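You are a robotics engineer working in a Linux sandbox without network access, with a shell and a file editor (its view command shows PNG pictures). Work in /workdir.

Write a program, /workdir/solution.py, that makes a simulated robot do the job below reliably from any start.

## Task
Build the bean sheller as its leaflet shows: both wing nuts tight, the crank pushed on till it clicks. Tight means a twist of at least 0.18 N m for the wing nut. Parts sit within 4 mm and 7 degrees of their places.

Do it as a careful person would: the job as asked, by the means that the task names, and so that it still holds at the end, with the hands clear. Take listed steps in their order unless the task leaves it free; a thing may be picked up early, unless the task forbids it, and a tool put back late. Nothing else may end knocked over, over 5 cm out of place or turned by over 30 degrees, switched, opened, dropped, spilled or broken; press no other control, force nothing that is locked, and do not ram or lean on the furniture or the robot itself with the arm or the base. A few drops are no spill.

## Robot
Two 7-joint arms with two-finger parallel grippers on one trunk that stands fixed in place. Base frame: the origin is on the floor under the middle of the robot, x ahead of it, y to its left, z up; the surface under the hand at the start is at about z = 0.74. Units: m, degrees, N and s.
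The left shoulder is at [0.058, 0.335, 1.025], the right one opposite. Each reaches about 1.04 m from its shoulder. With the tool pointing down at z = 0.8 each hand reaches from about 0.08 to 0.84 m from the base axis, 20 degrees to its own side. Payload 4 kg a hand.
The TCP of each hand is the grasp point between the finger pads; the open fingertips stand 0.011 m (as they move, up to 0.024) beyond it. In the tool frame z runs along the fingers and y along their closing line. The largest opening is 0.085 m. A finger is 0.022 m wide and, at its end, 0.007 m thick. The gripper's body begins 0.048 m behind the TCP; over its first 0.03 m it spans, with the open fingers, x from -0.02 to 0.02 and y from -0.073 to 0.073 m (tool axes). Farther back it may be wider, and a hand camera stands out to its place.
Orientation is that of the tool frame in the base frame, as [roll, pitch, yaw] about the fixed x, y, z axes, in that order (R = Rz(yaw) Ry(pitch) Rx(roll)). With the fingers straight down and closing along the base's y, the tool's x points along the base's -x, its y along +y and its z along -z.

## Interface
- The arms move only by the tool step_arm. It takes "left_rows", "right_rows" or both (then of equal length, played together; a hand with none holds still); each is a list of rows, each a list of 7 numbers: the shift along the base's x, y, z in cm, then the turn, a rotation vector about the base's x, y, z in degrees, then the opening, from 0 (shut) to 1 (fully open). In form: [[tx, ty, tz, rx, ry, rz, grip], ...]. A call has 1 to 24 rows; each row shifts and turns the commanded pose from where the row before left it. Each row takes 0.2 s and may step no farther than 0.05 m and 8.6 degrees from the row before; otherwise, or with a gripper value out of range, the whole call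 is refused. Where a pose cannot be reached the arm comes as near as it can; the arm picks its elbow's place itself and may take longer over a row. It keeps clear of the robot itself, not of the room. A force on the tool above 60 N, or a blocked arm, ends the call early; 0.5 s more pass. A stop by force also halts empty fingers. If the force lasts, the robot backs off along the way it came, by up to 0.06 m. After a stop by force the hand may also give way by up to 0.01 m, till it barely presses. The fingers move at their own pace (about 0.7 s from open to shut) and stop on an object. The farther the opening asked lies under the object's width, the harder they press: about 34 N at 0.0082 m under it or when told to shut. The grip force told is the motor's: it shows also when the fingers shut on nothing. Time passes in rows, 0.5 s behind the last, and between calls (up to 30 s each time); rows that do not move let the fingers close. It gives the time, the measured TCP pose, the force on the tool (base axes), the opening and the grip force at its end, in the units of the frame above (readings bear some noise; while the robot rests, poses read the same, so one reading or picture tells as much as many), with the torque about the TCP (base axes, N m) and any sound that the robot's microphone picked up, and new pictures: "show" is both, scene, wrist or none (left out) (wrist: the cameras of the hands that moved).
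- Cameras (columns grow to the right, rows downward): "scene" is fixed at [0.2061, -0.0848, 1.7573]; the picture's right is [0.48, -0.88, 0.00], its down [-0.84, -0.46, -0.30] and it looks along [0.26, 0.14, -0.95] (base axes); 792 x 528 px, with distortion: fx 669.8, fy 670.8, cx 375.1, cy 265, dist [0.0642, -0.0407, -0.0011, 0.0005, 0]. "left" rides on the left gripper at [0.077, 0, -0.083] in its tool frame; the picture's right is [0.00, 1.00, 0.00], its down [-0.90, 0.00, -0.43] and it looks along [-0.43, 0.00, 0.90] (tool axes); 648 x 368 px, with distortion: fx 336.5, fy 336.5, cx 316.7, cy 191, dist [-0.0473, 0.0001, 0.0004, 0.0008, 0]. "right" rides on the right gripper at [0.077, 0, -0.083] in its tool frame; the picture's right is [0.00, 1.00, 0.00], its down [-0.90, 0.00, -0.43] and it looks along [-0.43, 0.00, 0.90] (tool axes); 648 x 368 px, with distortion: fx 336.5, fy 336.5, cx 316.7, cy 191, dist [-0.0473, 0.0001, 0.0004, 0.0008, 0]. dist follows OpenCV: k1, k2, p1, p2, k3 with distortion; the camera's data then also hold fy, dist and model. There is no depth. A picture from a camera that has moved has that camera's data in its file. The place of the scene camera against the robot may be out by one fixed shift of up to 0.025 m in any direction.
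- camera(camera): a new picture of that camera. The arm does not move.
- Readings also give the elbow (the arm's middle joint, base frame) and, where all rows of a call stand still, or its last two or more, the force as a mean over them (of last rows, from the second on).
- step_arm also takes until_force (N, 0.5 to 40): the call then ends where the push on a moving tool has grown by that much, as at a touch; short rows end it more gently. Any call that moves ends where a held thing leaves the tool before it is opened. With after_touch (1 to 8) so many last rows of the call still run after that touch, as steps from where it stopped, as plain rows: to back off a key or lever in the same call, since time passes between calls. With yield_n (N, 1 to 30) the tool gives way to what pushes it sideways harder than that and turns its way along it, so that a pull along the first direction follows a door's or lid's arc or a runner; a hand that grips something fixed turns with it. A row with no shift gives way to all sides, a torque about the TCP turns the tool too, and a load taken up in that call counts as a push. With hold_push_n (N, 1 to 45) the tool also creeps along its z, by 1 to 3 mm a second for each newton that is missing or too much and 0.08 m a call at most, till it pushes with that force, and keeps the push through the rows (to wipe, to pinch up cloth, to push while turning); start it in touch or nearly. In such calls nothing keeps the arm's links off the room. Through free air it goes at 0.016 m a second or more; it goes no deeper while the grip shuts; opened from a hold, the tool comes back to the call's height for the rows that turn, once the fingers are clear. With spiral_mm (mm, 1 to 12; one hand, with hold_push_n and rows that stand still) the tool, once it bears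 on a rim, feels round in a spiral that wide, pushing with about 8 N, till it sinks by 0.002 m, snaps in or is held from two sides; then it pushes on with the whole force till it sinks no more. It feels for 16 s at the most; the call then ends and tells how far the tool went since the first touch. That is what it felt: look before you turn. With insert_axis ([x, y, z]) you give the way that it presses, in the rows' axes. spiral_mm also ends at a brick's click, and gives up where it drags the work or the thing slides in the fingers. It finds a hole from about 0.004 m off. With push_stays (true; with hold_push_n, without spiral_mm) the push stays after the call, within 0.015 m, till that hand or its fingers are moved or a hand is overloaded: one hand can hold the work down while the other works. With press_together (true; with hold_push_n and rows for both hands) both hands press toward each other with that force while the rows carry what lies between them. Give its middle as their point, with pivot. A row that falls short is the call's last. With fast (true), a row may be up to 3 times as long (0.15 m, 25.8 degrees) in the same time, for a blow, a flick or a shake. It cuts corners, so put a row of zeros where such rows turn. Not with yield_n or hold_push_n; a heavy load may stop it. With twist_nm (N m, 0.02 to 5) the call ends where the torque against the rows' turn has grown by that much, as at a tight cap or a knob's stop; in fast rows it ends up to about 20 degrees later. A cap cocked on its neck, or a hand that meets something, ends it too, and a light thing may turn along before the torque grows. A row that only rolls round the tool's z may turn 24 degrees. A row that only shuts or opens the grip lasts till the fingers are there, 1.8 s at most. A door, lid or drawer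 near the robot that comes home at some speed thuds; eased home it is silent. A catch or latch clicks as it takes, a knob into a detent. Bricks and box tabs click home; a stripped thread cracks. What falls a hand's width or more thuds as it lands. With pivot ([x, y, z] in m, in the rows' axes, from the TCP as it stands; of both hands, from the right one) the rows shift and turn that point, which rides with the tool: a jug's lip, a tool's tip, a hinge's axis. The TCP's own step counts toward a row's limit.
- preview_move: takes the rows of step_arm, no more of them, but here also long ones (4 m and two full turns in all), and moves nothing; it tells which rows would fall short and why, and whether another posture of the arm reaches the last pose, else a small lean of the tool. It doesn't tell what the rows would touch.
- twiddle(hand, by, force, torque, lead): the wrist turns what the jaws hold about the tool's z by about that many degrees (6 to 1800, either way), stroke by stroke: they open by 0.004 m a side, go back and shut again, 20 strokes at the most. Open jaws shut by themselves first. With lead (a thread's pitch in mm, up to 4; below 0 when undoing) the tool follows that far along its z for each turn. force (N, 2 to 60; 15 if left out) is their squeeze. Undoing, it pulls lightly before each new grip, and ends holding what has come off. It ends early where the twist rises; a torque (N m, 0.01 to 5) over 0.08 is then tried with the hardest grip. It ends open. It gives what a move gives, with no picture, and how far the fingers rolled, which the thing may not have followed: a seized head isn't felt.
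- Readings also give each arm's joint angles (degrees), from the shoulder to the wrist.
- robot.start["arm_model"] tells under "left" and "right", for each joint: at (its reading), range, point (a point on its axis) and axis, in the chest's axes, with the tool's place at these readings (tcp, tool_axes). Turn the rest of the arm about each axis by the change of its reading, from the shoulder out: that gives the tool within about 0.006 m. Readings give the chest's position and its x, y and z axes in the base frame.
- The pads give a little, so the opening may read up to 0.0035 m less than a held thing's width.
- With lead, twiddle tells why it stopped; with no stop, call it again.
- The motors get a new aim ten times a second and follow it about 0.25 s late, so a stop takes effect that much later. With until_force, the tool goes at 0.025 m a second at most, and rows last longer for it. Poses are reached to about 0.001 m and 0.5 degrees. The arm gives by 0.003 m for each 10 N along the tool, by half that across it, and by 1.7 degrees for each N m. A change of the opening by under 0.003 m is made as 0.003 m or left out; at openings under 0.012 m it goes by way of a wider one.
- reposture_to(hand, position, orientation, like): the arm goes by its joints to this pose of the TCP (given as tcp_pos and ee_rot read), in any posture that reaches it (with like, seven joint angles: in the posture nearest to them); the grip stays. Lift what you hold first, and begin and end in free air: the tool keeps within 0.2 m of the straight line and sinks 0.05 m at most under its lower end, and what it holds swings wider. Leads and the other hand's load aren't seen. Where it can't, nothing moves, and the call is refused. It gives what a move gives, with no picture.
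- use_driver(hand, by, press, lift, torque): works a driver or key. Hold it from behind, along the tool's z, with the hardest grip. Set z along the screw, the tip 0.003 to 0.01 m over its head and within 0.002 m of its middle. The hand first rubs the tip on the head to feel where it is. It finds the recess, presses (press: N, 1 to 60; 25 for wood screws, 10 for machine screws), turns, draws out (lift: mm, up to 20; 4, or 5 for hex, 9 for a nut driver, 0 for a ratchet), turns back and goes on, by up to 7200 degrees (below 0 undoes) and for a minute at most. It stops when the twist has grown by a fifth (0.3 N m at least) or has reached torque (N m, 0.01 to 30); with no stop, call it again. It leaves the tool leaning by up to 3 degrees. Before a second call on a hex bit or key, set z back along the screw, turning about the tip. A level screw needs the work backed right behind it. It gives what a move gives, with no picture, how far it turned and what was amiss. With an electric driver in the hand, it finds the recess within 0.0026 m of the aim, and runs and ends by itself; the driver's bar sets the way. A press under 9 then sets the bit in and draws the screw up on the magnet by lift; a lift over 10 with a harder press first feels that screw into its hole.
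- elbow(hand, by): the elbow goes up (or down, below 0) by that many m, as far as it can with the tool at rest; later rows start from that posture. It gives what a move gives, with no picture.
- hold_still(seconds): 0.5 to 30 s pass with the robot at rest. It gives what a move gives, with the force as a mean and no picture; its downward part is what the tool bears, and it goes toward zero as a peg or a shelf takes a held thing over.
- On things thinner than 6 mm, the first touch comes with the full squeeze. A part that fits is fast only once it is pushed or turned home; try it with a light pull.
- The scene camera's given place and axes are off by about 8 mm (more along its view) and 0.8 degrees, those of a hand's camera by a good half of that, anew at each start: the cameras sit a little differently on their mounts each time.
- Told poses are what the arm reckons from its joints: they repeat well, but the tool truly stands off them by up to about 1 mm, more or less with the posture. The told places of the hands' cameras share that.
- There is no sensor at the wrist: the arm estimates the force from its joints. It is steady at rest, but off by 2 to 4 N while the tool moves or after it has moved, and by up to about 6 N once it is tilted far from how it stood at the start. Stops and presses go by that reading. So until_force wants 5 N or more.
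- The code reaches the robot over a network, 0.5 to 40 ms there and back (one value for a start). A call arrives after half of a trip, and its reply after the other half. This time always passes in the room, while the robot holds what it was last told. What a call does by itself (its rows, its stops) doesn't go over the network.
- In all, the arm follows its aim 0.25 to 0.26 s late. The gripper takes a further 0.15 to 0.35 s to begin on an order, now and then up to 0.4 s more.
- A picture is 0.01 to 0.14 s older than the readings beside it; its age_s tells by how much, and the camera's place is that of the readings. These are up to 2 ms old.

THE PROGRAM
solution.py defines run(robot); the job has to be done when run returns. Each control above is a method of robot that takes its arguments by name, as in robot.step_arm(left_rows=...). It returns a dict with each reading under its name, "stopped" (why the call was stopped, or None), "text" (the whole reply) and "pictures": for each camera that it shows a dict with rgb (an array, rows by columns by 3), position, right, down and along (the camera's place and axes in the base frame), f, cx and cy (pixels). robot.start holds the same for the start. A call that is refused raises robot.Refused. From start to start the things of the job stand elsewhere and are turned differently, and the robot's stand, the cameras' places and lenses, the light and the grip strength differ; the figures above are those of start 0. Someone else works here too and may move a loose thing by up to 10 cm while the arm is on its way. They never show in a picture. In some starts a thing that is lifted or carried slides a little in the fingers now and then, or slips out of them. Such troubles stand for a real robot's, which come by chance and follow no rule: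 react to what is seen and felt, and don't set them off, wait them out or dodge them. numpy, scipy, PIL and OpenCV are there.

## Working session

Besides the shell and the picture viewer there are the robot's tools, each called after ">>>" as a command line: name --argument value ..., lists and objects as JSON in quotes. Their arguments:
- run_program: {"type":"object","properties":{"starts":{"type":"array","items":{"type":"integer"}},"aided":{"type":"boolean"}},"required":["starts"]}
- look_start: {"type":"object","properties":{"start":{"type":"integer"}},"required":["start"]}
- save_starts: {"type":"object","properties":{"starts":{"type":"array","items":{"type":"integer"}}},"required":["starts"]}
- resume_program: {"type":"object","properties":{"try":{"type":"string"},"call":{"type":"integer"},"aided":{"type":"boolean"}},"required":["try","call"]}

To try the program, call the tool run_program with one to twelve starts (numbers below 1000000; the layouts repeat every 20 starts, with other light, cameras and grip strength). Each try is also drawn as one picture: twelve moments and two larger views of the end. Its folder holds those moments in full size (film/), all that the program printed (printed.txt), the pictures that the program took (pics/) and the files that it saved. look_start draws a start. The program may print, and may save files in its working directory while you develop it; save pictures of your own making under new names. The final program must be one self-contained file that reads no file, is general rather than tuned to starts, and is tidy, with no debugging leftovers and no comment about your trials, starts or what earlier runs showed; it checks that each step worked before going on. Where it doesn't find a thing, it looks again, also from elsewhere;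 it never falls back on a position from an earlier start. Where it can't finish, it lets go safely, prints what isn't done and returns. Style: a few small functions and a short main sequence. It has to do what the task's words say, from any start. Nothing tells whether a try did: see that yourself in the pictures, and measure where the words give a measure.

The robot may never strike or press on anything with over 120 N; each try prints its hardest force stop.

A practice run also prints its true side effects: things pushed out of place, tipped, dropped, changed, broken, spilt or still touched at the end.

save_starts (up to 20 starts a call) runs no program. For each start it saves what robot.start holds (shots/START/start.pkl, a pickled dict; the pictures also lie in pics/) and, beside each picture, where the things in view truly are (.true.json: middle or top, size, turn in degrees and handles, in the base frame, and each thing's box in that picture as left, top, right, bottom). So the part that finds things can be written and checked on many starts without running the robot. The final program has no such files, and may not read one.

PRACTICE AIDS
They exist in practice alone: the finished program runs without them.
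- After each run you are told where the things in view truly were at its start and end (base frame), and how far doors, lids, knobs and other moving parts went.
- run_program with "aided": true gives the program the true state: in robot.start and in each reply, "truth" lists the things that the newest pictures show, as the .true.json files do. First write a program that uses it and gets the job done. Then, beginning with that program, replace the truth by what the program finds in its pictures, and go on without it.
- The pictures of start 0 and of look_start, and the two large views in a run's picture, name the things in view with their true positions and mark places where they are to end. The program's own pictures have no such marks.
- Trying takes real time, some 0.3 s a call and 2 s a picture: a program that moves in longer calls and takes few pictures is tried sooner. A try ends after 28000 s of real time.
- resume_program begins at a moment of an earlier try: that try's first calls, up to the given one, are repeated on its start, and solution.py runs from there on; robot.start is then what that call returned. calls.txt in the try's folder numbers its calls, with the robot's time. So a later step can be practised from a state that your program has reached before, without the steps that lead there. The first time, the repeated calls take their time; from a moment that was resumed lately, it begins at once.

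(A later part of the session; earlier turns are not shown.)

```bash
cd /workdir; ls; ls dev dev/src runs; wc -l dev/src/* dev/*.py
```

```text
dev
pics
runs
shots
solution.py
start0
dev:
cal0.pkl
cal1.pkl
cal2.pkl
cam.py
d1.py
d2.py
d3.py
d4.py
dims.py
e1.py
e2.py
e3.py
e4.py
e5.py
g1.py
g2.py
harness.py
k1.py
lib0.py
mont.py
src
tools.py
zoom.py

dev/src:
10_geom.py
20_models.py
30_view.py
40_kin.py
50_arm.py

runs:
003_start0
004_start0
005_start0
006_start0
007_start6
  176 dev/src/10_geom.py
  134 dev/src/20_models.py
  131 dev/src/30_view.py
   77 dev/src/40_kin.py
  187 dev/src/50_arm.py
   32 dev/cam.py
   12 dev/d1.py
   15 dev/d2.py
   41 dev/d3.py
   34 dev/d4.py
   53 dev/dims.py
   11 dev/e1.py
   27 dev/e2.py
    9 dev/e3.py
   47 dev/e4.py
   27 dev/e5.py
   16 dev/g1.py
   23 dev/g2.py
   18 dev/harness.py
   13 dev/k1.py
   42 dev/lib0.py
   15 dev/mont.py
   27 dev/tools.py
    9 dev/zoom.py
 1176 total
```

```bash
cd /workdir/dev; cat src/10_geom.py src/20_models.py
```

```text
"""Builds the bean sheller. Lengths are in mm, angles in degrees, poses are 4 x 4 matrices in the robot's base frame."""
import itertools
from functools import cache, cached_property

import cv2
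import numpy as np
from scipy.spatial import ConvexHull
from scipy.spatial.transform import Rotation

X, Y, Z = np.eye(3)


# ---------------------------------------------------------------- poses and solids

def unit(v):
    return v / np.maximum(np.linalg.norm(v, axis=-1, keepdims=True), 1e-12)


def turn(axis, degrees):
    return cv2.Rodrigues(unit(np.asarray(axis, float)) * np.radians(degrees))[0]


def rotvec(R):
    return Rotation.from_matrix(R).as_rotvec()


def pose(p=(0, 0, 0), R=np.eye(3)):
    T = np.eye(4)
    T[:3, :3], T[:3, 3] = R, p
    return T


def inv(T):
    return pose(-T[:3, :3].T @ T[:3, 3], T[:3, :3].T)


def apply(T, points):
    return np.asarray(points, float) @ T[:3, :3].T + T[:3, 3]


def shifted(T, by):
    return pose(T[:3, 3] + by, T[:3, :3])


def twisted(T, twist):
    """T shifted by twist[:3] and turned about its own origin by the rotation vector twist[3:]."""
    return pose(T[:3, 3] + twist[:3], cv2.Rodrigues(np.asarray(twist[3:], float))[0] @ T[:3, :3])


def offset(A, B):
    """The twist that takes pose A to pose B."""
    return np.r_[B[:3, 3] - A[:3, 3], rotvec(B[:3, :3] @ A[:3, :3].T)]


def apart(A, B):
    twist = offset(A, B)
    return np.linalg.norm(twist[:3]), np.degrees(np.linalg.norm(twist[3:]))


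class Prism:
    """A convex outline drawn out along one of the axes 0, 1, 2; the outline uses the two other axes in their order."""

    def __init__(self, outline, axis, low, high):
        outline = np.array(outline, float)
        self.n = n = len(outline)
        self.corners = np.concatenate([np.insert(outline, axis, level, axis=1) for level in (low, high)])
        along = np.eye(3)[axis]
        sides = unit(np.cross(np.roll(self.corners[:n], -1, 0) - self.corners[:n], along))
        sides *= np.sign(np.sum(sides * (self.corners[:n] - self.corners.mean(0)), 1))[:, None]
        self.normals = np.r_[sides, [-along, along]]
        self.levels = (self.corners @ self.normals.T).max(0)

    def edges(self):
        """Each edge's ends, the normals of its two faces, and whether it only stands for a smooth surface."""
        n, c, m = self.n, self.corners, self.normals
        for i in range(n):
            j = (i + 1) % n
            yield c[i], c[j], m[i], m[n], False
            yield c[n + i], c[n + j], m[i], m[n + 1], False
            yield c[i], c[n + i], m[i - 1 if i else n - 1], m[i], m[i - 1 if i else n - 1] @ m[i] > 0.9


def box(x0, x1, y0, y1, z0, z1):
    (x0, x1), (y0, y1), (z0, z1) = sorted((x0, x1)), sorted((y0, y1)), sorted((z0, z1))
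    return Prism([(x0, y0), (x1, y0), (x1, y1), (x0, y1)], 2, z0, z1)


def circle(radius, centre=(0, 0), n=20):
    angles = np.arange(n) * 2 * np.pi / n
    return np.c_[np.cos(angles), np.sin(angles)] * radius * 1.006 + centre


def rod(radius, axis, low, high, centre=(0, 0)):
    return Prism(circle(radius, centre), axis, min(low, high), max(low, high))


def fence(x, y, wall, z0, z1, at=(0, 0)):
    """Four walls round an opening of half sizes x and y."""
    u, v = at
    return [piece for s in (-1, 1) for piece in (box(u + s * x, u + s * (x + wall), v - y - wall, v + y + wall, z0, z1),
                                                  box(u - x, u + x, v + s * y, v + s * (y + wall), z0, z1))]


def hole(radius, axis, level, facing, centre=(0, 0)):
    """The rim of a bore in a face, as edges that are only drawn."""
    rim = np.insert(circle(radius, centre), axis, level, axis=1)
    return [(a, b, np.eye(3)[axis] * facing, np.eye(3)[axis] * facing, False) for a, b in zip(rim, np.roll(rim, -1, 0))]


class Shape:
    """A union of prisms, with points sampled along its true edges."""

    def __init__(self, pieces, marks=(), spacing=1.5):
        self.pieces, self.marks, self.spacing = pieces, marks, spacing
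        self.normals = np.concatenate([p.normals for p in pieces]).astype(np.float32)
        self.levels = np.concatenate([p.levels for p in pieces]).astype(np.float32)
        self.first = np.cumsum([0] + [len(p.levels) for p in pieces[:-1]])
        self.corners = np.concatenate([p.corners for p in pieces])
        self.low, self.high = self.corners.min(0), self.corners.max(0)
        self.centre = (self.low + self.high) / 2
        self.radius = np.linalg.norm(self.corners - self.centre, axis=1).max()

    def distance(self, points):
        """A lower bound of each point's distance from the surface; below 0 inside."""
        heights = self.normals @ points.T.astype(np.float32) - self.levels[:, None]
        return np.min([h.max(0) for h in np.split(heights, self.first[1:])], axis=0)

    def hides(self, points, eye):
        """Which points this shape hides from the eye."""
        points = points.astype(np.float32)
        slack = (self.levels - np.float32(0.12))[:, None] - self.normals @ points.T
        rate = self.normals @ (eye.astype(np.float32) - points).T
        t = slack / np.where(np.abs(rate) < 1e-6, np.float32(1e-6), rate)
        enter, leave = np.where(rate <= -1e-6, t, 0), np.where(rate <= -1e-6, 1, t)
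        pieces = zip(np.split(enter, self.first[1:]), np.split(leave, self.first[1:]))
        return np.any([a.max(0) < b.min(0) for a, b in pieces], axis=0)

    def _sampled(self, edges):
        rows = []
        for a, b, m1, m2, smooth in edges:
            count = max(1, round(np.linalg.norm(b - a) / self.spacing))
            rows += [np.r_[a + (b - a) * (i + 0.5) / count, unit(b - a), m1, m2, smooth] for i in range(count)]
        return np.array(rows).reshape(-1, 13)

    @cached_property
    def lines(self):
        """Rows of point, tangent, both face normals and a smoothness flag; seams and buried edges are left out."""
        rows = self._sampled(edge for piece in self.pieces for edge in piece.edges())
        u = rows[:, 6:9]
        v = np.cross(rows[:, 3:6], u)
        angles = np.radians(np.arange(22.5, 360, 45))
        inside = sum(self.distance(rows[:, :3] + 0.2 * (u * np.cos(a) + v * np.sin(a))) < 0 for a in angles)
        keep = np.where(rows[:, 12] > 0, inside <= 5, (inside != 4) & (inside < 8))
        return np.r_[rows[keep], self._sampled(self.marks)]

    @cached_property
    def probes(self):
        """Points along all edges, close enough together to notice a collision."""
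        ends = [(a, b) for piece in self.pieces for a, b, *_ in piece.edges()]
        return np.concatenate([np.linspace(a, b, 1 + int(np.linalg.norm(b - a) / (2.5 * self.spacing)), endpoint=False)
                               for a, b in ends] + [self.corners])

    def nearest(self, points, limit):
        """The least distance of the points from the shape, up to the limit."""
        points = points[np.all((points > self.low - limit) & (points < self.high + limit), axis=1)]
        return min(limit, self.distance(points).min()) if len(points) else limit


def clearance(movers, solids, limit):
    """The least gap between two lists of (shape, pose), up to the limit."""
    for (a, Ta), (b, Tb) in itertools.product(movers, solids):
        T = inv(Tb) @ Ta
        centre, extent = apply(T, a.centre), np.abs(T[:3, :3]) @ (a.high - a.centre) + limit
        if limit > 0 and np.all((centre + extent > b.low) & (centre - extent < b.high)):
            limit = a.nearest(apply(inv(T), b.probes), b.nearest(apply(T, a.probes), limit))
    return limit


# ---------------------------------------------------------------- the bench, the hand and the parts
# The bench's frame has its origin on top of the sheller's base, midway between the side frames.

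BOTH = (-1, 1)
TABLE_HEIGHT = 740
TABLE, MAT = -24, -12
MAT_X, MAT_Y = (-210, 112), (-420, 430)
STUDS = [(20, 62), (-20, -62)]
STUD_TOP = 142


def rounded(u0, u1, v0, v1, radius):
    corners = [(u1 - radius, v1 - radius), (u0 + radius, v1 - radius), (u0 + radius, v0 + radius), (u1 - radius, v0 + radius)]
    return [(u + radius * np.cos(a), v + radius * np.sin(a))
            for k, (u, v) in enumerate(corners) for a in np.radians(90 * k + np.arange(11.25, 90, 22.5))]


BASE = Shape([Prism(rounded(-75, 101, MAT, 0, 2.5), 1, -82.5, 122.5), Prism(rounded(-84.5, 124.5, MAT, 0, 2.5), 0, -73, 99),
              *(rod(3, 2, 0, STUD_TOP, at) for at in STUDS), *(rod(2.6, 2, 0, 15, (-x, y)) for x, y in STUDS),
              *fence(22.8, 10.8, 3.8, 0, 13.5, (0, 103)), *fence(29, 47, 3, 0, 5, (65, 0)), *fence(7.7, 7.7, 3.8, 0, 20, (-51.5, 0))],
             spacing=2.5)
BOARD = Shape([box(-270, 530, -700, 700, TABLE - 40, TABLE), box(*MAT_X, *MAT_Y, TABLE, MAT)], spacing=4)
STANDS = Shape([*(box(x + s * 5, x + s * 12, y - 4, y + 4, MAT, 11) for x in (-30, -100) for y in (235, 359) for s in BOTH),
                *(box(-207, -143, y - 4, y + 4, MAT, -3.5) for y in (257, 337)),
                *fence(23, 11, 4, MAT, -4, (65, 318)), *fence(8, 8, 4, MAT, 8, (66, 397))])
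ROOM = Shape([box(-900, 600, -900, -700, -700, 1200), box(-900, 130, -700, -630, 390, 430),
              box(530, 700, -900, 900, -700, 1200), box(460, 530, -500, 900, 390, 430)], spacing=40)
LEAFLET = Shape([Prism([(0, 0), (3, 0), (151.5, 257), (148.5, 257)], 1, -210, 210)], spacing=4)
EASEL = Shape([Prism([(0, 0), (185, 0), (185, 5), (150, 258)], 1, -210, 210)], spacing=4)

DOWN = np.diag([-1.0, 1, -1])
WIDEST = 85
HAND = Shape([Prism([(-25, -48), (25, -48), (43, -80), (43, -102), (-43, -102), (-43, -80)], 0, -20, 20), rod(39, 2, -215, -98),
              Prism([(87, -81), (98, -105), (75, -116), (63, -92)], 1, -13, 13), box(35, 70, -7, 7, -126, -102),
              box(-56, -31, -17, 17, -121, -82), box(35, 79, -47, 47, -170, -134)], spacing=2.5)


def tip_reach(opening):
    """How far the fingertips stand beyond the TCP."""
    return np.sqrt(57.15 ** 2 - (37.6 - (WIDEST - opening) / 2) ** 2) - 32.3


@cache
def pads(opening):
    tip = tip_reach(opening)
    outline = [(-11, tip - 37.5), (11, tip - 37.5), (11, tip - 2), (9, tip), (-9, tip), (-11, tip - 2)]
    return Shape([Prism(outline, 1, *sorted((s * opening / 2, s * (opening / 2 + 7.5)))) for s in BOTH], spacing=1)


@cache
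def fingers(opening):
    tip, y = tip_reach(opening), opening / 2
    links = [(y + 1, tip - 38), (y + 14, tip - 38), (y + 33, tip - 45), (63 + y / 4, -68), (63 + y / 4, -92), (7, -82)]
    return Shape([*pads(opening).pieces, *(box(-7.5, 7.5, s * (y + 7), s * (y + 13.5), tip - 40, tip - 6) for s in BOTH),
                  *(Prism([(s * u, v) for u, v in links], 0, -18, 18) for s in BOTH)], spacing=1.2)


def bearing(height, groove_below, groove_above, *more):
    return Shape([box(-4.5, 4.5, -12, 12, groove_below, height - groove_above), *more,
                  *(box(s * 4.5, s * 10.1, -12, 12, 0, height) for s in BOTH),
                  *(box(s * 10.1, s * 13.9, t * 8.8, t * 12, 0, height) for s in BOTH for t in BOTH)], spacing=1.2)


def roller(shaft_end):
    return Shape([rod(15, 1, -32, 32), rod(4, 1, shaft_end, 102), rod(16.2, 1, 92, 100),
                  *(rod(6.8, 1, s * 45.5, s * 49) for s in BOTH)], spacing=2)


def bores(radius, height, centres):
    return [edge for at in centres for edge in hole(radius, 2, 0, -1, at) + hole(radius, 2, height, 1, at)]


def half_turns(*axes):
    turns = [pose()]
    for axis, centre in axes:
        turns += [pose(centre) @ pose(R=turn(axis, 180)) @ pose(-np.array(centre)) @ T for T in turns]
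    return turns


class Kind:
    """A sort of part. Each grip is (point, closing axis, width, cost); the tint is the colour of the pieces listed in tinted."""

    def __init__(self, name, shape, tint, grips, alike=(pose(),), round_about=None, tinted=slice(None), fall=0):
        self.name, self.shape, self.tint, self.grips, self.fall = name, shape, tint, grips, fall
        self.round_about, self.flips, self.patch = round_about, alike, Shape(shape.pieces[tinted])
        rolls = [0] if round_about is None else range(0, 360, 30)
        self.alike = [T @ pose(R=turn(Z if round_about is None else round_about, a)) for T in alike for a in rolls]

    @cached_property
    def rests(self):
        """Which way is up, in the part's own axes, in each way that it can lie."""
        hulls = [ConvexHull(piece.corners) for piece in self.shape.pieces]
        weight = np.average([h.points.mean(0) for h in hulls], axis=0, weights=[h.volume for h in hulls])
        planes, ups = ConvexHull(self.shape.corners).equations, []
        for plane in sorted(planes, key=lambda p: -(p[:3] @ weight + p[3])):
            foot = weight - plane[:3] * (plane[:3] @ weight + plane[3])
            known = any(-plane[:3] @ T[:3, :3] @ up > 0.96 for up in ups for T in self.alike)
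            if (planes[:, :3] @ foot + planes[:, 3]).max() < 0.01 and not known:
                ups.append(-plane[:3])
        return ups


HALF_TURN = half_turns((Z, (0, 0, 0)))
FRAME = Kind("side frame",
             Shape([box(-11, 11, -8, 8, 0, 40), *(box(s * 11, s * 30, -8, 8, 0, 118) for s in BOTH)], bores(3.6, 118, [(-20, 0), (20, 0)]), 2),
             "steel", [((0, 0, 100), X, 60, 0), ((0, 0, 60), X, 60, 2), ((20, 0, 90), Y, 16, 6), ((15, 0, 25), Y, 16, 6)], HALF_TURN)
BRASS = Kind("brass bearing", bearing(16, 0, 4), "brass",
             [((0, 0, 10), Y, 24, 0), ((0, 0, 8), X, 28, 6), ((0, 0, 8), Z, 16, 6)], HALF_TURN, fall=36)
WHITE = Kind("white bearing", bearing(31, 4, 4), "white",
             [((0, 0, 20), Y, 24, 0), ((0, 0, 15.5), X, 28, 6), ((0, 0, 15.5), Z, 31, 6)],
             half_turns((Z, (0, 0, 0)), (X, (0, 0, 15.5))), fall=24)
BLACK = Kind("black bearing", bearing(13, 4, 0, rod(2.7, 2, 13, 24)), "black",
             [((0, 0, 9), Y, 24, 0), ((0, 0, 7), X, 28, 6)], HALF_TURN, fall=16)
BUFFER = Kind("red buffer", Shape([rod(8.2, 2, 0, 16)], bores(3.5, 16, [(0, 0)]), 1.2), "red",
              [((0, 0, 13), X, 16, 0), ((0, 0, 8), X, 16, 1)], half_turns((X, (0, 0, 8))), Z, fall=12)
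BLACK_ROLLER = Kind("black roller", roller(-78), "black", [((0, 6, 0), X, 30, 0)], round_about=Y, tinted=slice(1))
WHITE_ROLLER = Kind("white roller", roller(-100), "white", [((0, 6, 0), X, 30, 0)], round_about=Y, tinted=slice(1))
PAN = Kind("pod pan", Shape([Prism(rounded(-27, 27, -45, 45, 5), 2, 0, 1), *(box(s * 25.8, s * 27, -41, 41, 1, 26) for s in BOTH),
                             *(box(-23, 23, s * 43.8, s * 45, 1, 26) for s in BOTH)], spacing=2),
           "steel", [((0, 0, 14), X, 54, 0), ((26.4, 0, 14), X, 1, 1), ((0, 44.4, 14), Y, 1, 3)], HALF_TURN)
CHUTE = Kind("feed chute", Shape([box(-28, 30, -28, 28, 53, 55.5), box(-28, -25.5, -25.5, 25.5, 55.5, 62),
                                  *(box(-28, 30, s * 25.5, s * 28, 55.5, 69) for s in BOTH), box(-7, 7, -7, 7, 0, 53)], spacing=2),
             "yellow", [((0, 0, 62), Y, 56, 0), ((-12, 0, 62), Y, 56, 1), ((0, 0, 28), X, 14, 6), ((0, 0, 28), Y, 14, 6)], tinted=slice(4))
PLATE = Kind("top plate", Shape([box(-28, 28, -74, 74, 0, 8)], bores(3.75, 8, STUDS), 2), "green", [((0, 0, 6), X, 56, 0)], HALF_TURN)
NUT = Kind("wing nut", Shape([rod(7.2, 2, 0, 10), *(Prism([(s * 6, 0.5), (s * 16.8, 7), (s * 18, 19.5), (s * 11, 19), (s * 6, 9.5)], 1, -1.4, 1.4)
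                                                     for s in BOTH)], bores(2.9, 10, [(0, 0)]), 1),
           "steel", [((0, 0, 14), X, 35, 0)], HALF_TURN)
GUARD = Kind("gear guard", Shape([box(-22, 22, -9.5, 9.5, 0, 12), box(-22, 22, 7.5, 9.5, 12, 111), box(-22, 22, -16.5, 7.5, 109, 111),
                                  *(box(s * 20, s * 22, -16.5, 7.5, 41, 109) for s in BOTH)], spacing=2),
             "red", [((0, -2, 98), X, 44, 0), *(((s * 14, -3.5, 103), Y, 26, 6) for s in BOTH)])
CRANK = Kind("crank", Shape([rod(9.8, 1, -22, 0), box(-55, 0, -22, -16, -6.5, 6.5), rod(10, 1, -58, -22, (-50, 0))], hole(4.1, 1, 0, 1)),
             "green", [((0, -4, 0), X, 20, 0)], half_turns((X, (0, 0, 0)))[:1], tinted=slice(2))
```

```bash
cd /workdir/dev; cat src/30_view.py src/40_kin.py
```

```text
# ---------------------------------------------------------------- pictures and edge fitting

class View:
    """One picture, freed of lens distortion, with the pose of its camera."""

    def __init__(self, picture, mount, tool=None, blockers=()):
        self.mount, self.tool, self.blockers = mount, tool, list(blockers)
        self.K = np.array([[picture["f"], 0, picture["cx"]], [0, picture.get("fy", picture["f"]), picture["cy"]], [0, 0, 1]])
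        axes = np.array([picture["right"], picture["down"], picture["along"]]).T
        self.told = pose(np.array(picture["position"]) * 1000, Rotation.from_matrix(axes).as_matrix())
        self.height, self.width = picture["rgb"].shape[:2]
        dist = np.array(picture.get("dist", np.zeros(5)), float)
        maps = cv2.initUndistortRectifyMap(self.K, dist, None, self.K, (self.width, self.height), cv2.CV_32FC1)
        self.rgb = cv2.remap(np.ascontiguousarray(picture["rgb"]), *maps, cv2.INTER_CUBIC, borderMode=cv2.BORDER_REPLICATE)

    @property
    def camera(self):
        return self.told @ self.mount

    @cached_property
    def contrast(self):
        """Brightness and two colour differences, on a scale where shade counts about as much as light."""
        r, g, b = cv2.split(np.sqrt(cv2.GaussianBlur(self.rgb.astype(np.float32), (0, 0), 0.6) + 8) * 20)
        colour = cv2.GaussianBlur(cv2.merge([(r - g) * 1.6, ((r + g) / 2 - b) * 1.4]), (0, 0), 0.5)
        return np.dstack([(r + g + b) / 3, colour])

    def project(self, points):
        q = apply(inv(self.camera), points)
        return q[..., :2] / np.maximum(q[..., 2:], 1) * np.diag(self.K)[:2] + self.K[:2, 2]

    def rays(self, pixels):
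        flat = (np.asarray(pixels, float) - self.K[:2, 2]) / np.diag(self.K)[:2]
        return unit(np.insert(flat, 2, 1, axis=-1) @ self.camera[:3, :3].T)

    def on_level(self, pixels, z):
        eye, rays = self.camera[:3, 3], self.rays(pixels)
        return eye + rays * ((z - eye[2]) / np.minimum(rays[..., 2:], -1e-3))

    def covers(self, pixels, margin=4):
        return np.all((pixels > margin) & (pixels < (self.width - 1 - margin, self.height - 1 - margin)), axis=-1)

    def edge_points(self, shape, T, others=()):
        """The points and tangents of the shape's edges that this view should show."""
        eye = self.camera[:3, 3]
        local_eye, rows = apply(inv(T), eye), shape.lines
        facing = np.einsum("nkj,nj->nk", rows[:, 6:12].reshape(-1, 2, 3), unit(local_eye - rows[:, :3]))
        rows = rows[np.where(rows[:, 12] > 0, facing[:, 0] * facing[:, 1] < 0, facing.max(1) > 0.05)]
        rows = rows[self.covers(self.project(apply(T, rows[:, :3])))]
        rows = rows[~shape.hides(rows[:, :3], local_eye)]
        points, tangents = apply(T, rows[:, :3]), rows[:, 3:6] @ T[:3, :3].T
        for other, place in [*others, *self.blockers]:
            sight, centre = unit(points - eye), apply(place, other.centre) - eye
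            near = np.flatnonzero(np.linalg.norm(np.cross(sight, centre), axis=1) < other.radius)
            hidden = near[other.hides(apply(inv(place), points[near]), apply(inv(place), eye))]
            points, tangents = np.delete(points, hidden, 0), np.delete(tangents, hidden, 0)
        return points, tangents

    def across(self, points, tangents):
        """Pixels, edge normals in the picture, and the gradients of the pixel offset along these by the points."""
        pixels = self.project(points)
        along = unit(self.project(points + 0.1 * tangents) - pixels)
        normals = np.c_[-along[:, 1], along[:, 0]]
        q = apply(inv(self.camera), points)
        scaled = normals * np.diag(self.K)[:2] / q[:, 2:]
        return pixels, normals, np.c_[scaled, -np.sum(scaled * q[:, :2], 1) / q[:, 2]] @ self.camera[:3, :3].T

    def find_edges(self, pixels, normals, reach):
        """How far along each normal the best edge lies (pixels), and its strength from 0 to 1."""
        steps = np.arange(-reach - 1, reach + 1.01, 0.5)
        grid = (pixels[:, None] + normals[:, None] * steps[:, None]).astype(np.float32)
        side = np.c_[normals[:, 1], -normals[:, 0]][:, None].astype(np.float32)
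        profile = sum(cv2.remap(self.contrast, grid + side * s, None, cv2.INTER_LINEAR, borderMode=cv2.BORDER_REPLICATE)
                      for s in (-1, 0, 1)) / 3
        slope = np.linalg.norm(profile[:, 2:] - profile[:, :-2], axis=2)
        before, here, after = slope[:, :-2], slope[:, 1:-1], slope[:, 2:]
        strength = here ** 2 / (here ** 2 + 6 ** 2) * ((here >= before) & (here >= after))
        i = np.arange(len(pixels)), np.argmax(strength * np.exp(-0.5 * (steps[2:-2] / (0.7 * reach)) ** 2), axis=1)
        bend = np.minimum(before[i] - 2 * here[i] + after[i], -1e-6)
        return steps[2:-2][i[1]] + np.clip(0.25 * (before[i] - after[i]) / bend, -0.25, 0.25), strength[i]


def edge_terms(view, points, tangents, reach):
    """Points, gradients, pixel offsets and robust weights of the edges found near the given ones."""
    if not len(points):
        return points, points, np.zeros(0), np.zeros(0)
    pixels, normals, gradients = view.across(points, tangents)
    offsets, strength = view.find_edges(pixels, normals, reach)
    return points, gradients, offsets, strength / (1 + (offsets / (0.4 * reach)) ** 2) ** 2


def twist_rows(points, gradients, origin):
    return np.c_[gradients, np.cross(points - origin, gradients)]


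def spread(mm, degrees):
    """The stiffness of a prior with these standard deviations (one, or one for each axis)."""
    return 1 / np.r_[np.broadcast_to(mm, 3), np.radians(np.broadcast_to(degrees, 3))] ** 2


def fit(shape, T, views, others=(), reaches=(6, 6, 4, 4, 3, 2, 2, 2), prior=spread(30, 60), anchor=None):
    """The pose near T at which the shape's edges lie on those in the views, and the share of them that do."""
    anchor = T if anchor is None else anchor
    for k, reach in enumerate(reaches):
        if k % 2 == 0:
            seen, seen_at = [view.edge_points(shape, T, others) for view in views], T
        moved = T @ inv(seen_at)
        terms = [edge_terms(view, apply(moved, p), t @ moved[:3, :3].T, reach) for view, (p, t) in zip(views, seen)]
        points, gradients, offsets, weights = map(np.concatenate, zip(*terms))
        J = twist_rows(points, gradients, T[:3, 3])
        JW = J.T * weights * 0.5
        T = twisted(T, np.linalg.solve(JW @ J + np.diag(prior), JW @ offsets + prior * offset(T, anchor)))
    return T, weights.sum() / (len(weights) + 10)


def calibrate(shape, T, views, prior, reaches=(10, 10, 8, 6, 5, 4, 3, 3, 2, 2, 2)):
    """Fits a fixed shape together with the mount of the hand camera that took the views; corrects the mount in place."""
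    mount, anchor = views[0].mount, T
    stiffness = np.r_[prior, spread(5, 0.6)]
    for reach in reaches:
        H, g, share = np.diag(stiffness), stiffness * np.r_[offset(T, anchor), offset(mount, pose())], []
        for view in views:
            points, gradients, offsets, weights = edge_terms(view, *view.edge_points(shape, T), reach)
            by_camera = twist_rows(points, gradients, view.camera[:3, 3]) @ np.kron(np.eye(2), view.told[:3, :3])
            J = np.c_[twist_rows(points, gradients, T[:3, 3]), -by_camera]
            H, g = H + 0.2 * J.T * weights @ J, g + 0.2 * J.T @ (weights * offsets)
            share += list(weights)
        step = np.linalg.solve(H, g)
        T, mount[:] = twisted(T, step[:6]), twisted(mount, step[6:])
    return T, np.mean(share)


# ---------------------------------------------------------------- arm kinematics

SWINGS = np.arange(-84, 85, 6)


def spin(axis, angles):
    """Rotation matrices about the axis 1 (y) or 2 (z) for an array of angles in radians."""
    i, j = (2, 0) if axis == 1 else (0, 1)
    R = np.zeros(np.shape(angles) + (3, 3))
    R[..., axis, axis], R[..., i, i], R[..., j, j] = 1, np.cos(angles), np.cos(angles)
    R[..., j, i], R[..., i, j] = np.sin(angles), -np.sin(angles)
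    return R


class Chain:
    """An arm with a ball shoulder, an elbow and a ball wrist, taken from the robot's own description."""

    def __init__(self, model, chest):
        T, points, axes = pose(np.array(chest) * 1000), [], []
        for angle, point, axis in zip(model["at"], np.array(model["point"]) * 1000, model["axis"]):
            points.append(apply(T, point))
            axes.append(T[:3, :3] @ axis)
            T = T @ pose(point - turn(axis, -angle) @ point, turn(axis, -angle))
        self.points, self.axes = np.array(points), np.round(axes)
        self.home = T @ pose(np.array(model["tcp"]) * 1000, Rotation.from_matrix(np.array(model["tool_axes"]).T).as_matrix())
        self.limits, self.signs = np.array(model["range"]), self.axes.sum(1)
        self.shoulder = np.r_[points[0][:2], points[1][2]]
        self.upper, self.fore, self.hand = np.diff([points[1][2], points[3][2], points[5][2], self.home[2, 3]])

    def forward(self, joints):
        """The tool's pose, and a point on each joint's axis with that axis."""
        T, points, axes = pose(), [], []
        for angle, point, axis in zip(joints, self.points, self.axes):
            points.append(apply(T, point))
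            axes.append(T[:3, :3] @ axis)
            R = turn(axis, angle)
            T = T @ pose(point - R @ point, R)
        return T @ self.home, np.array(points), np.array(axes)

    def follow(self, joints, target, steps=4):
        """The joint angles at the target, reached with the least joint motion."""
        for k in range(steps + 2):
            T, points, axes = self.forward(joints)
            J = np.r_[np.cross(axes, T[:3, 3] - points).T / 1000, axes.T]
            twist = offset(T, target) * np.repeat([0.001, 1], 3) / max(1, steps - k)
            joints = joints + np.degrees(J.T @ np.linalg.solve(J @ J.T + 1e-5 * np.eye(6), twist))
        return joints

    def postures(self, T):
        """Rough joint angles and elbow places that bring the tool to T, for a fixed fan of elbow swings; None out of reach."""
        span = T[:3, 3] - self.hand * T[:3, 2] - self.shoulder
        length = np.linalg.norm(span)
        along = (length ** 2 + self.upper ** 2 - self.fore ** 2) / (2 * length)
        if abs(along) >= self.upper:
            return None
        side = unit(np.cross(Z, span))
        swing = np.radians(SWINGS)[:, None]
        upper = unit(span) * along + np.sqrt(self.upper ** 2 - along ** 2) * (np.cos(swing) * np.cross(unit(span), side) + np.sin(swing) * side)

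        def aim(v):
            return np.arctan2(v[:, 1], v[:, 0]), np.arccos(np.clip(unit(v)[:, 2], -1, 1))

        a1, a2 = aim(upper)
        R = spin(2, a1) @ spin(1, a2)
        a3, a4 = aim(np.einsum("nji,nj->ni", R, span - upper))
        R = (R @ spin(2, a3) @ spin(1, a4)).transpose(0, 2, 1) @ T[:3, :3] @ self.home[:3, :3].T
        a5, a6 = aim(R[:, :, 2])
        q = np.degrees([a1, a2, a3, a4, a5, a6, np.arctan2(R[:, 2, 1], -R[:, 2, 0])]).T
        q = np.r_[q, q * (1, -1, 1, 1, 1, 1, 1) + (180, 0, 180, 0, 0, 0, 0)]
        q = np.r_[q, q * (1, 1, 1, 1, 1, -1, 1) + (0, 0, 0, 0, 180, 0, 180)]
        return (q * self.signs + 180) % 360 - 180, self.shoulder + np.tile(upper, (4, 1))

    def slack(self, joints):
        """How far the joint nearest to an end of its range is from it."""
        return np.minimum(joints - self.limits[:, 0], self.limits[:, 1] - joints).min(-1)
```

```bash
cd /workdir/dev; cat src/50_arm.py harness.py e5.py tools.py
```

```text
# ---------------------------------------------------------------- moving an arm

class Snag(Exception):
    """A step did not work."""


def hand_at(T, opening):
    return [(fingers(round(opening)), T), (HAND, T)]


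def between(A, B, mm=20):
    """Poses along the straight way from A to B."""
    count = 1 + int(max(apart(A, B)[0] / mm, apart(A, B)[1] / 5))
    return [twisted(A, offset(A, B) * (k + 1) / count) for k in range(count)]


def links(shoulder, elbows, wrist, tool):
    """Points along the upper arm, the forearm and the wrist, for each elbow place."""
    t = np.linspace(0, 1, 6)[1:, None, None]
    return np.concatenate([shoulder + t * (elbows - shoulder), elbows + t * (wrist - elbows),
                           wrist + t[:2] * (tool - wrist) + 0 * elbows])


class Arm:
    def __init__(self, bench, name):
        self.bench, self.robot, self.name = bench, bench.robot, name
        self.side = 1 if name == "left" else -1
        self.chain = Chain(bench.robot.start["arm_model"][name], bench.robot.start["chest position"])
        self.mount, self.aim, self.opening = pose(), self.tool, WIDEST
        self.load, self.hold = None, None

    def read(self, what):
        return np.array(self.bench.reading[f"{self.name}_{what}"])

    @property
    def tool(self):
        return pose(self.read("tcp_pos") * 1000, Rotation.from_euler("xyz", self.read("ee_rot"), degrees=True).as_matrix())

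    @property
    def joints(self):
        return self.read("joint angles")

    @property
    def width(self):
        return float(self.read("gripper_width")) * 1000

    @property
    def other(self):
        return next(arm for arm in self.bench.arms if arm is not self)

    def body(self, T):
        """The hand, with what it holds, at the tool pose T."""
        return hand_at(T, self.width) + ([(self.load.kind.shape, T @ self.hold)] if self.load else [])

    def look(self):
        picture = self.robot.camera(camera=self.name)["pictures"][self.name]
        return View(picture, self.mount, self.tool, [(fingers(round(self.width)), self.tool), *hand_at(self.other.tool, self.other.width)])

    def play(self, rows, **options):
        reading = self.robot.step_arm(**{f"{self.name}_rows": [[float(v) for v in row] for row in rows]}, **options)
        self.bench.reading = reading
        return reading["stopped"]

    def step(self, target, mm=40, degrees=8, **options):
        """Goes straight to the target by at most so much a row; tells why it was stopped, if it was."""
        distance, angle = apart(self.aim, target)
        count = int(np.ceil(max(distance / mm, angle / degrees, 1)))
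        twist, grip = offset(self.aim, target) / count, self.opening / WIDEST
        rows = [[*twist[:3] / 10, *np.degrees(twist[3:]), grip]] * count + [[0] * 6 + [grip]]
        for first in range(0, len(rows), 24):
            if stopped := self.play(rows[first:first + 24], **options):
                self.aim = self.tool
                return stopped
        self.aim = target
        return None

    def move(self, target, mm=40):
        if stopped := self.step(target, mm):
            raise Snag(stopped)
        if apart(self.tool, target)[0] > 6:
            self.aim = self.tool
            raise Snag(f"the {self.name} hand fell short")

    def grip(self, opening):
        self.opening = float(np.clip(opening, 0, WIDEST))
        self.play([[0] * 6 + [self.opening / WIDEST]])

    def reposture(self, target, joints, splits=3):
        try:
            self.bench.reading = self.robot.reposture_to(
                hand=self.name, position=(target[:3, 3] / 1000).tolist(), like=joints.tolist(),
                orientation=Rotation.from_matrix(target[:3, :3]).as_euler("xyz", degrees=True).tolist())
        except self.robot.Refused as refusal:
            if not splits:
                raise Snag(str(refusal)) from None
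            halfway = (self.joints + joints) / 2
            self.reposture(self.chain.forward(halfway)[0], halfway, splits - 1)
            return self.reposture(target, joints, splits - 1)
        stopped = self.bench.reading["stopped"]
        self.aim = self.tool if stopped else target
        if stopped:
            raise Snag(stopped)

    def link_room(self, elbows, T):
        """The gap between the arm's links and the room or the other arm, for each elbow place."""
        wrist = T[:3, 3] - self.chain.hand * T[:3, 2]
        points = links(self.chain.shoulder, elbows, wrist, T[:3, 3])
        tool, joints, _ = self.other.chain.forward(self.other.joints)
        other = np.r_[links(joints[1], joints[3:4], joints[5], tool[:3, 3])[:, 0], np.linspace(joints[5], tool[:3, 3], 5)]
        gaps = [np.linalg.norm(points[:, :, None] - other, axis=3).min(2) - 70]
        gaps += [shape.distance(apply(inv(place), points.reshape(-1, 3))).reshape(points.shape[:2]) for shape, place in self.bench.large()]
        return np.min(gaps, axis=(0, 1)) - 65

    def reach(self, poses, start=None):
        """The cost of the best posture that serves for all these poses, and its joint angles at the first of them."""
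        cost, first = np.tile((SWINGS / 50) ** 2, 4), None
        for T in poses:
            if (fan := self.chain.postures(T)) is None:
                return np.inf, None
            q, elbows = fan
            first = q if first is None else first
            margins = np.c_[(self.chain.slack(q) - 5) / 20, (q[:, 3] - 16) / 25, (np.abs(q[:, 5]) - 8) / 20, self.link_room(elbows, T) / 40]
            cost = cost + (4 * np.maximum(0, 1 - margins) ** 2).sum(1) / len(poses)
            cost[(margins.min(1) < 0) | (np.abs(q - first).max(1) > 120)] = np.inf
        cost = cost + np.abs(first - (self.joints if start is None else start)) @ (1, 1, 1, 1, 2, 2, 0.5) / 200
        return cost.min(), first[np.argmin(cost)]

    def clear_swing(self, start, end, solids, gap):
        """Whether the hand and the links stay clear while the joints turn evenly from start to end."""
        for joints in np.linspace(start, end, 3 + int(np.abs(end - start).max() / 4))[1:-1]:
            T, points, _ = self.chain.forward(joints)
            if clearance(self.body(T), solids, gap) < gap or self.link_room(points[3:4], T)[0] < -10:
                return False
        return True

    def route(self, target, joints):
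        """The lowest clear way to the target: straight up, across by the joints, straight down."""
        solids = self.bench.solids()

        def raised(T, q):
            for height in (0, 30, 60, 100, 150, 210):
                up = shifted(T, Z * height)
                q = self.chain.follow(q, up)
                gap = clearance(self.body(up), solids, 14)
                if self.chain.slack(q) < 2 or apart(self.chain.forward(q)[0], up)[0] > 1 or (height and gap < 0.5):
                    return
                if gap >= 14:
                    yield height, up, q

        ways = itertools.product(raised(self.aim, self.joints), raised(target, joints))
        for (_, up, q0), (_, over, q1) in sorted(ways, key=lambda way: way[0][0] + way[1][0] + max(way[0][0], way[1][0])):
            if self.clear_swing(q0, q1, solids, 13):
                return up, over, q1
        return None

    def travel(self, target, joints=None):
        joints = self.reach([target])[1] if joints is None else joints
        if joints is None or not (way := self.route(target, joints)):
            raise Snag(f"no clear way for the {self.name} hand")
        up, over, joints = way
        if apart(self.aim, up)[0] > 1:
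            self.move(up)
        self.reposture(over, joints)
        self.move(target)

    def view_pose(self, point, distance, yaw, lean):
        """A tool pose from which the camera sees the point in the part of its picture that the fingers leave free."""
        R = turn(Z, yaw) @ turn(Y, lean) @ DOWN
        return pose(point - R @ ((77, 0, -83) + distance * unit(np.array([-0.33, 0, 0.94]))), R)

    def look_at(self, point, distance, yaw=0, lean=0):
        """A view of the point from about that distance and side, or as near to that as the arm can get."""
        changes = itertools.product((0, 40, -40, 90), (0, 20, -20, 45, -45), (0, -12, 12, -25))
        for further, swung, leant in sorted(changes, key=lambda c: abs(c[0]) / 2 + abs(c[1]) + 1.5 * abs(c[2])):
            T = self.view_pose(point, distance + further, yaw + swung, lean + leant)
            cost, joints = self.reach([T])
            if cost < 7 and clearance(self.body(T), self.bench.solids(), 15) >= 15 and self.route(T, joints):
                self.travel(T, joints)
                return self.look()
        raise Snag(f"the {self.name} hand cannot get a view")

    def park(self):
        home = pose((330, self.side * 370, 1080), turn(Z, -self.side * 20) @ DOWN)
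        if apart(self.aim, home)[0] > 5:
            self.travel(home)


# ================= dev harness
import pickle, time, json, os, sys
np.set_printoptions(precision=2,suppress=True,linewidth=200)
class Spy:
    def __init__(s,robot,n0=0):
        s._r=robot;s.n=n0;s.start=robot.start;s.Refused=robot.Refused;s.truth={};s.pics=0
        s.note(robot.start)
    def note(s,r):
        t=r.get('truth')
        if t: s.lasttruth=t; s.truth[s.n]=t
    def __getattr__(s,k):
        f=getattr(s._r,k)
        def g(**kw):
            s.n+=1
            r=f(**kw);s.note(r);return r
        return g
class Bench:
    def __init__(s,robot):
        s.robot=robot;s.reading=robot.start;s.origin=None
        s.arms=[Arm(s,'left'),Arm(s,'right')];s.extra=[]
    def large(s):
        return [] if s.origin is None else [(ROOM,s.origin),(BOARD,s.origin),(EASEL,s.origin@pose((130,-10,TABLE)))]
    def solids(s):
        return s.large()+([] if s.origin is None else [(Shape([box(-220,260,-450,450,0,142)],spacing=20),s.origin)] if not s.extra else s.extra)
def run(robot):
    robot=Spy(robot);b=Bench(robot);L,R=b.arms;t0=time.time()
    R.park()
    V={'left':[],'right':[]}
    v=L.look_at(np.array([530,0,764.]),400,0,10);V['left'].append(v)
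    r,g,bl=cv2.split(v.rgb.astype(int));m=((g>r*1.25)&(g>bl*1.0)).astype(np.uint8)
    n,lab,st,ce=cv2.connectedComponentsWithStats(cv2.morphologyEx(m,cv2.MORPH_OPEN,np.ones((3,3))))
    k=1+np.argmax(st[1:,4]);P=v.on_level(np.argwhere(lab==k)[:,::-1],764)
    c=(np.percentile(P,1,0)+np.percentile(P,99,0))/2-(13,20,0)
    b.origin=pose(c);b.extra=b.solids()[-1:];print('origin',c)
    for arm in (L,R):
        s=arm.side
        for pt,d,yaw,lean in (((10,10,40),290,-s*20,20),((10,10,40),290,-s*75,-12),((10,10,40),290,s*35,-12),
              ((-110,s*290,0),330,0,15),((110,s*300,0),330,0,5),((-150,s*60,0),330,-s*30,10),((0,s*300,0),330,s*50,-5),((110,s*280,0),300,-s*40,-5)):
            try: V[arm.name].append(arm.look_at(apply(b.origin,pt),d,yaw,lean))
            except Snag as e: print('snag',pt,e)
        arm.park()
    pickle.dump(({k:[(v.tool,v.told) for v in vs] for k,vs in V.items()},c,robot.truth),open('data.pkl','wb'))
    print('t',time.time()-t0,time.process_time(),os.path.exists('/workdir/dev/tools.py'))
import json,glob,os,pickle,time
from PIL import Image
import numpy as np,cv2
np.set_printoptions(precision=2,suppress=True,linewidth=170)
def loadpic(png):
    c=json.load(open(png[:-4]+'.json')); c['rgb']=np.array(Image.open(png).convert('RGB')); return c
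def overlay(view,items,size=400,pad=12,others=(),crop=None,draw=True):
    P=[view.project(view.edge_points(s,T,others)[0]) for s,T in items]
    A=np.concatenate(P)
    if len(A)==0: return np.zeros((size,size,3),np.uint8)
    c=(A.min(0)+A.max(0))/2;r=(A.max(0)-A.min(0)).max()/2+pad
    if crop is not None: c,r=np.array(crop[:2],float),crop[2]
    k=size/(2*r)
    M=np.array([[-k,0,size/2+k*c[0]],[0,-k,size/2+k*c[1]]])
    im=cv2.warpAffine(view.rgb,M,(size,size),flags=cv2.INTER_CUBIC)
    im=(255*(im/255.)**0.8).astype(np.uint8)
    if draw:
      for p in A@M[:,:2].T+M[:,2]: cv2.circle(im,(int(round(p[0]*8)),int(round(p[1]*8))),7,(255,0,255),-1,cv2.LINE_AA,3)
    return im
def sheet(ims,out='/workdir/pics/a.png',cols=4):
    h=max(i.shape[0] for i in ims);w=max(i.shape[1] for i in ims)
    W=np.zeros((h*((len(ims)+cols-1)//cols),w*min(cols,len(ims)),3),np.uint8)
    for i,im in enumerate(ims): W[i//cols*h:i//cols*h+im.shape[0],i%cols*w:i%cols*w+im.shape[1]]=im
    Image.fromarray(W).save(out)
def src(*names,g=None):
    for n in names:
        for f in sorted(glob.glob(f'/workdir/dev/src/{n}*.py')): exec(compile(open(f).read(),f,'exec'),g)
```

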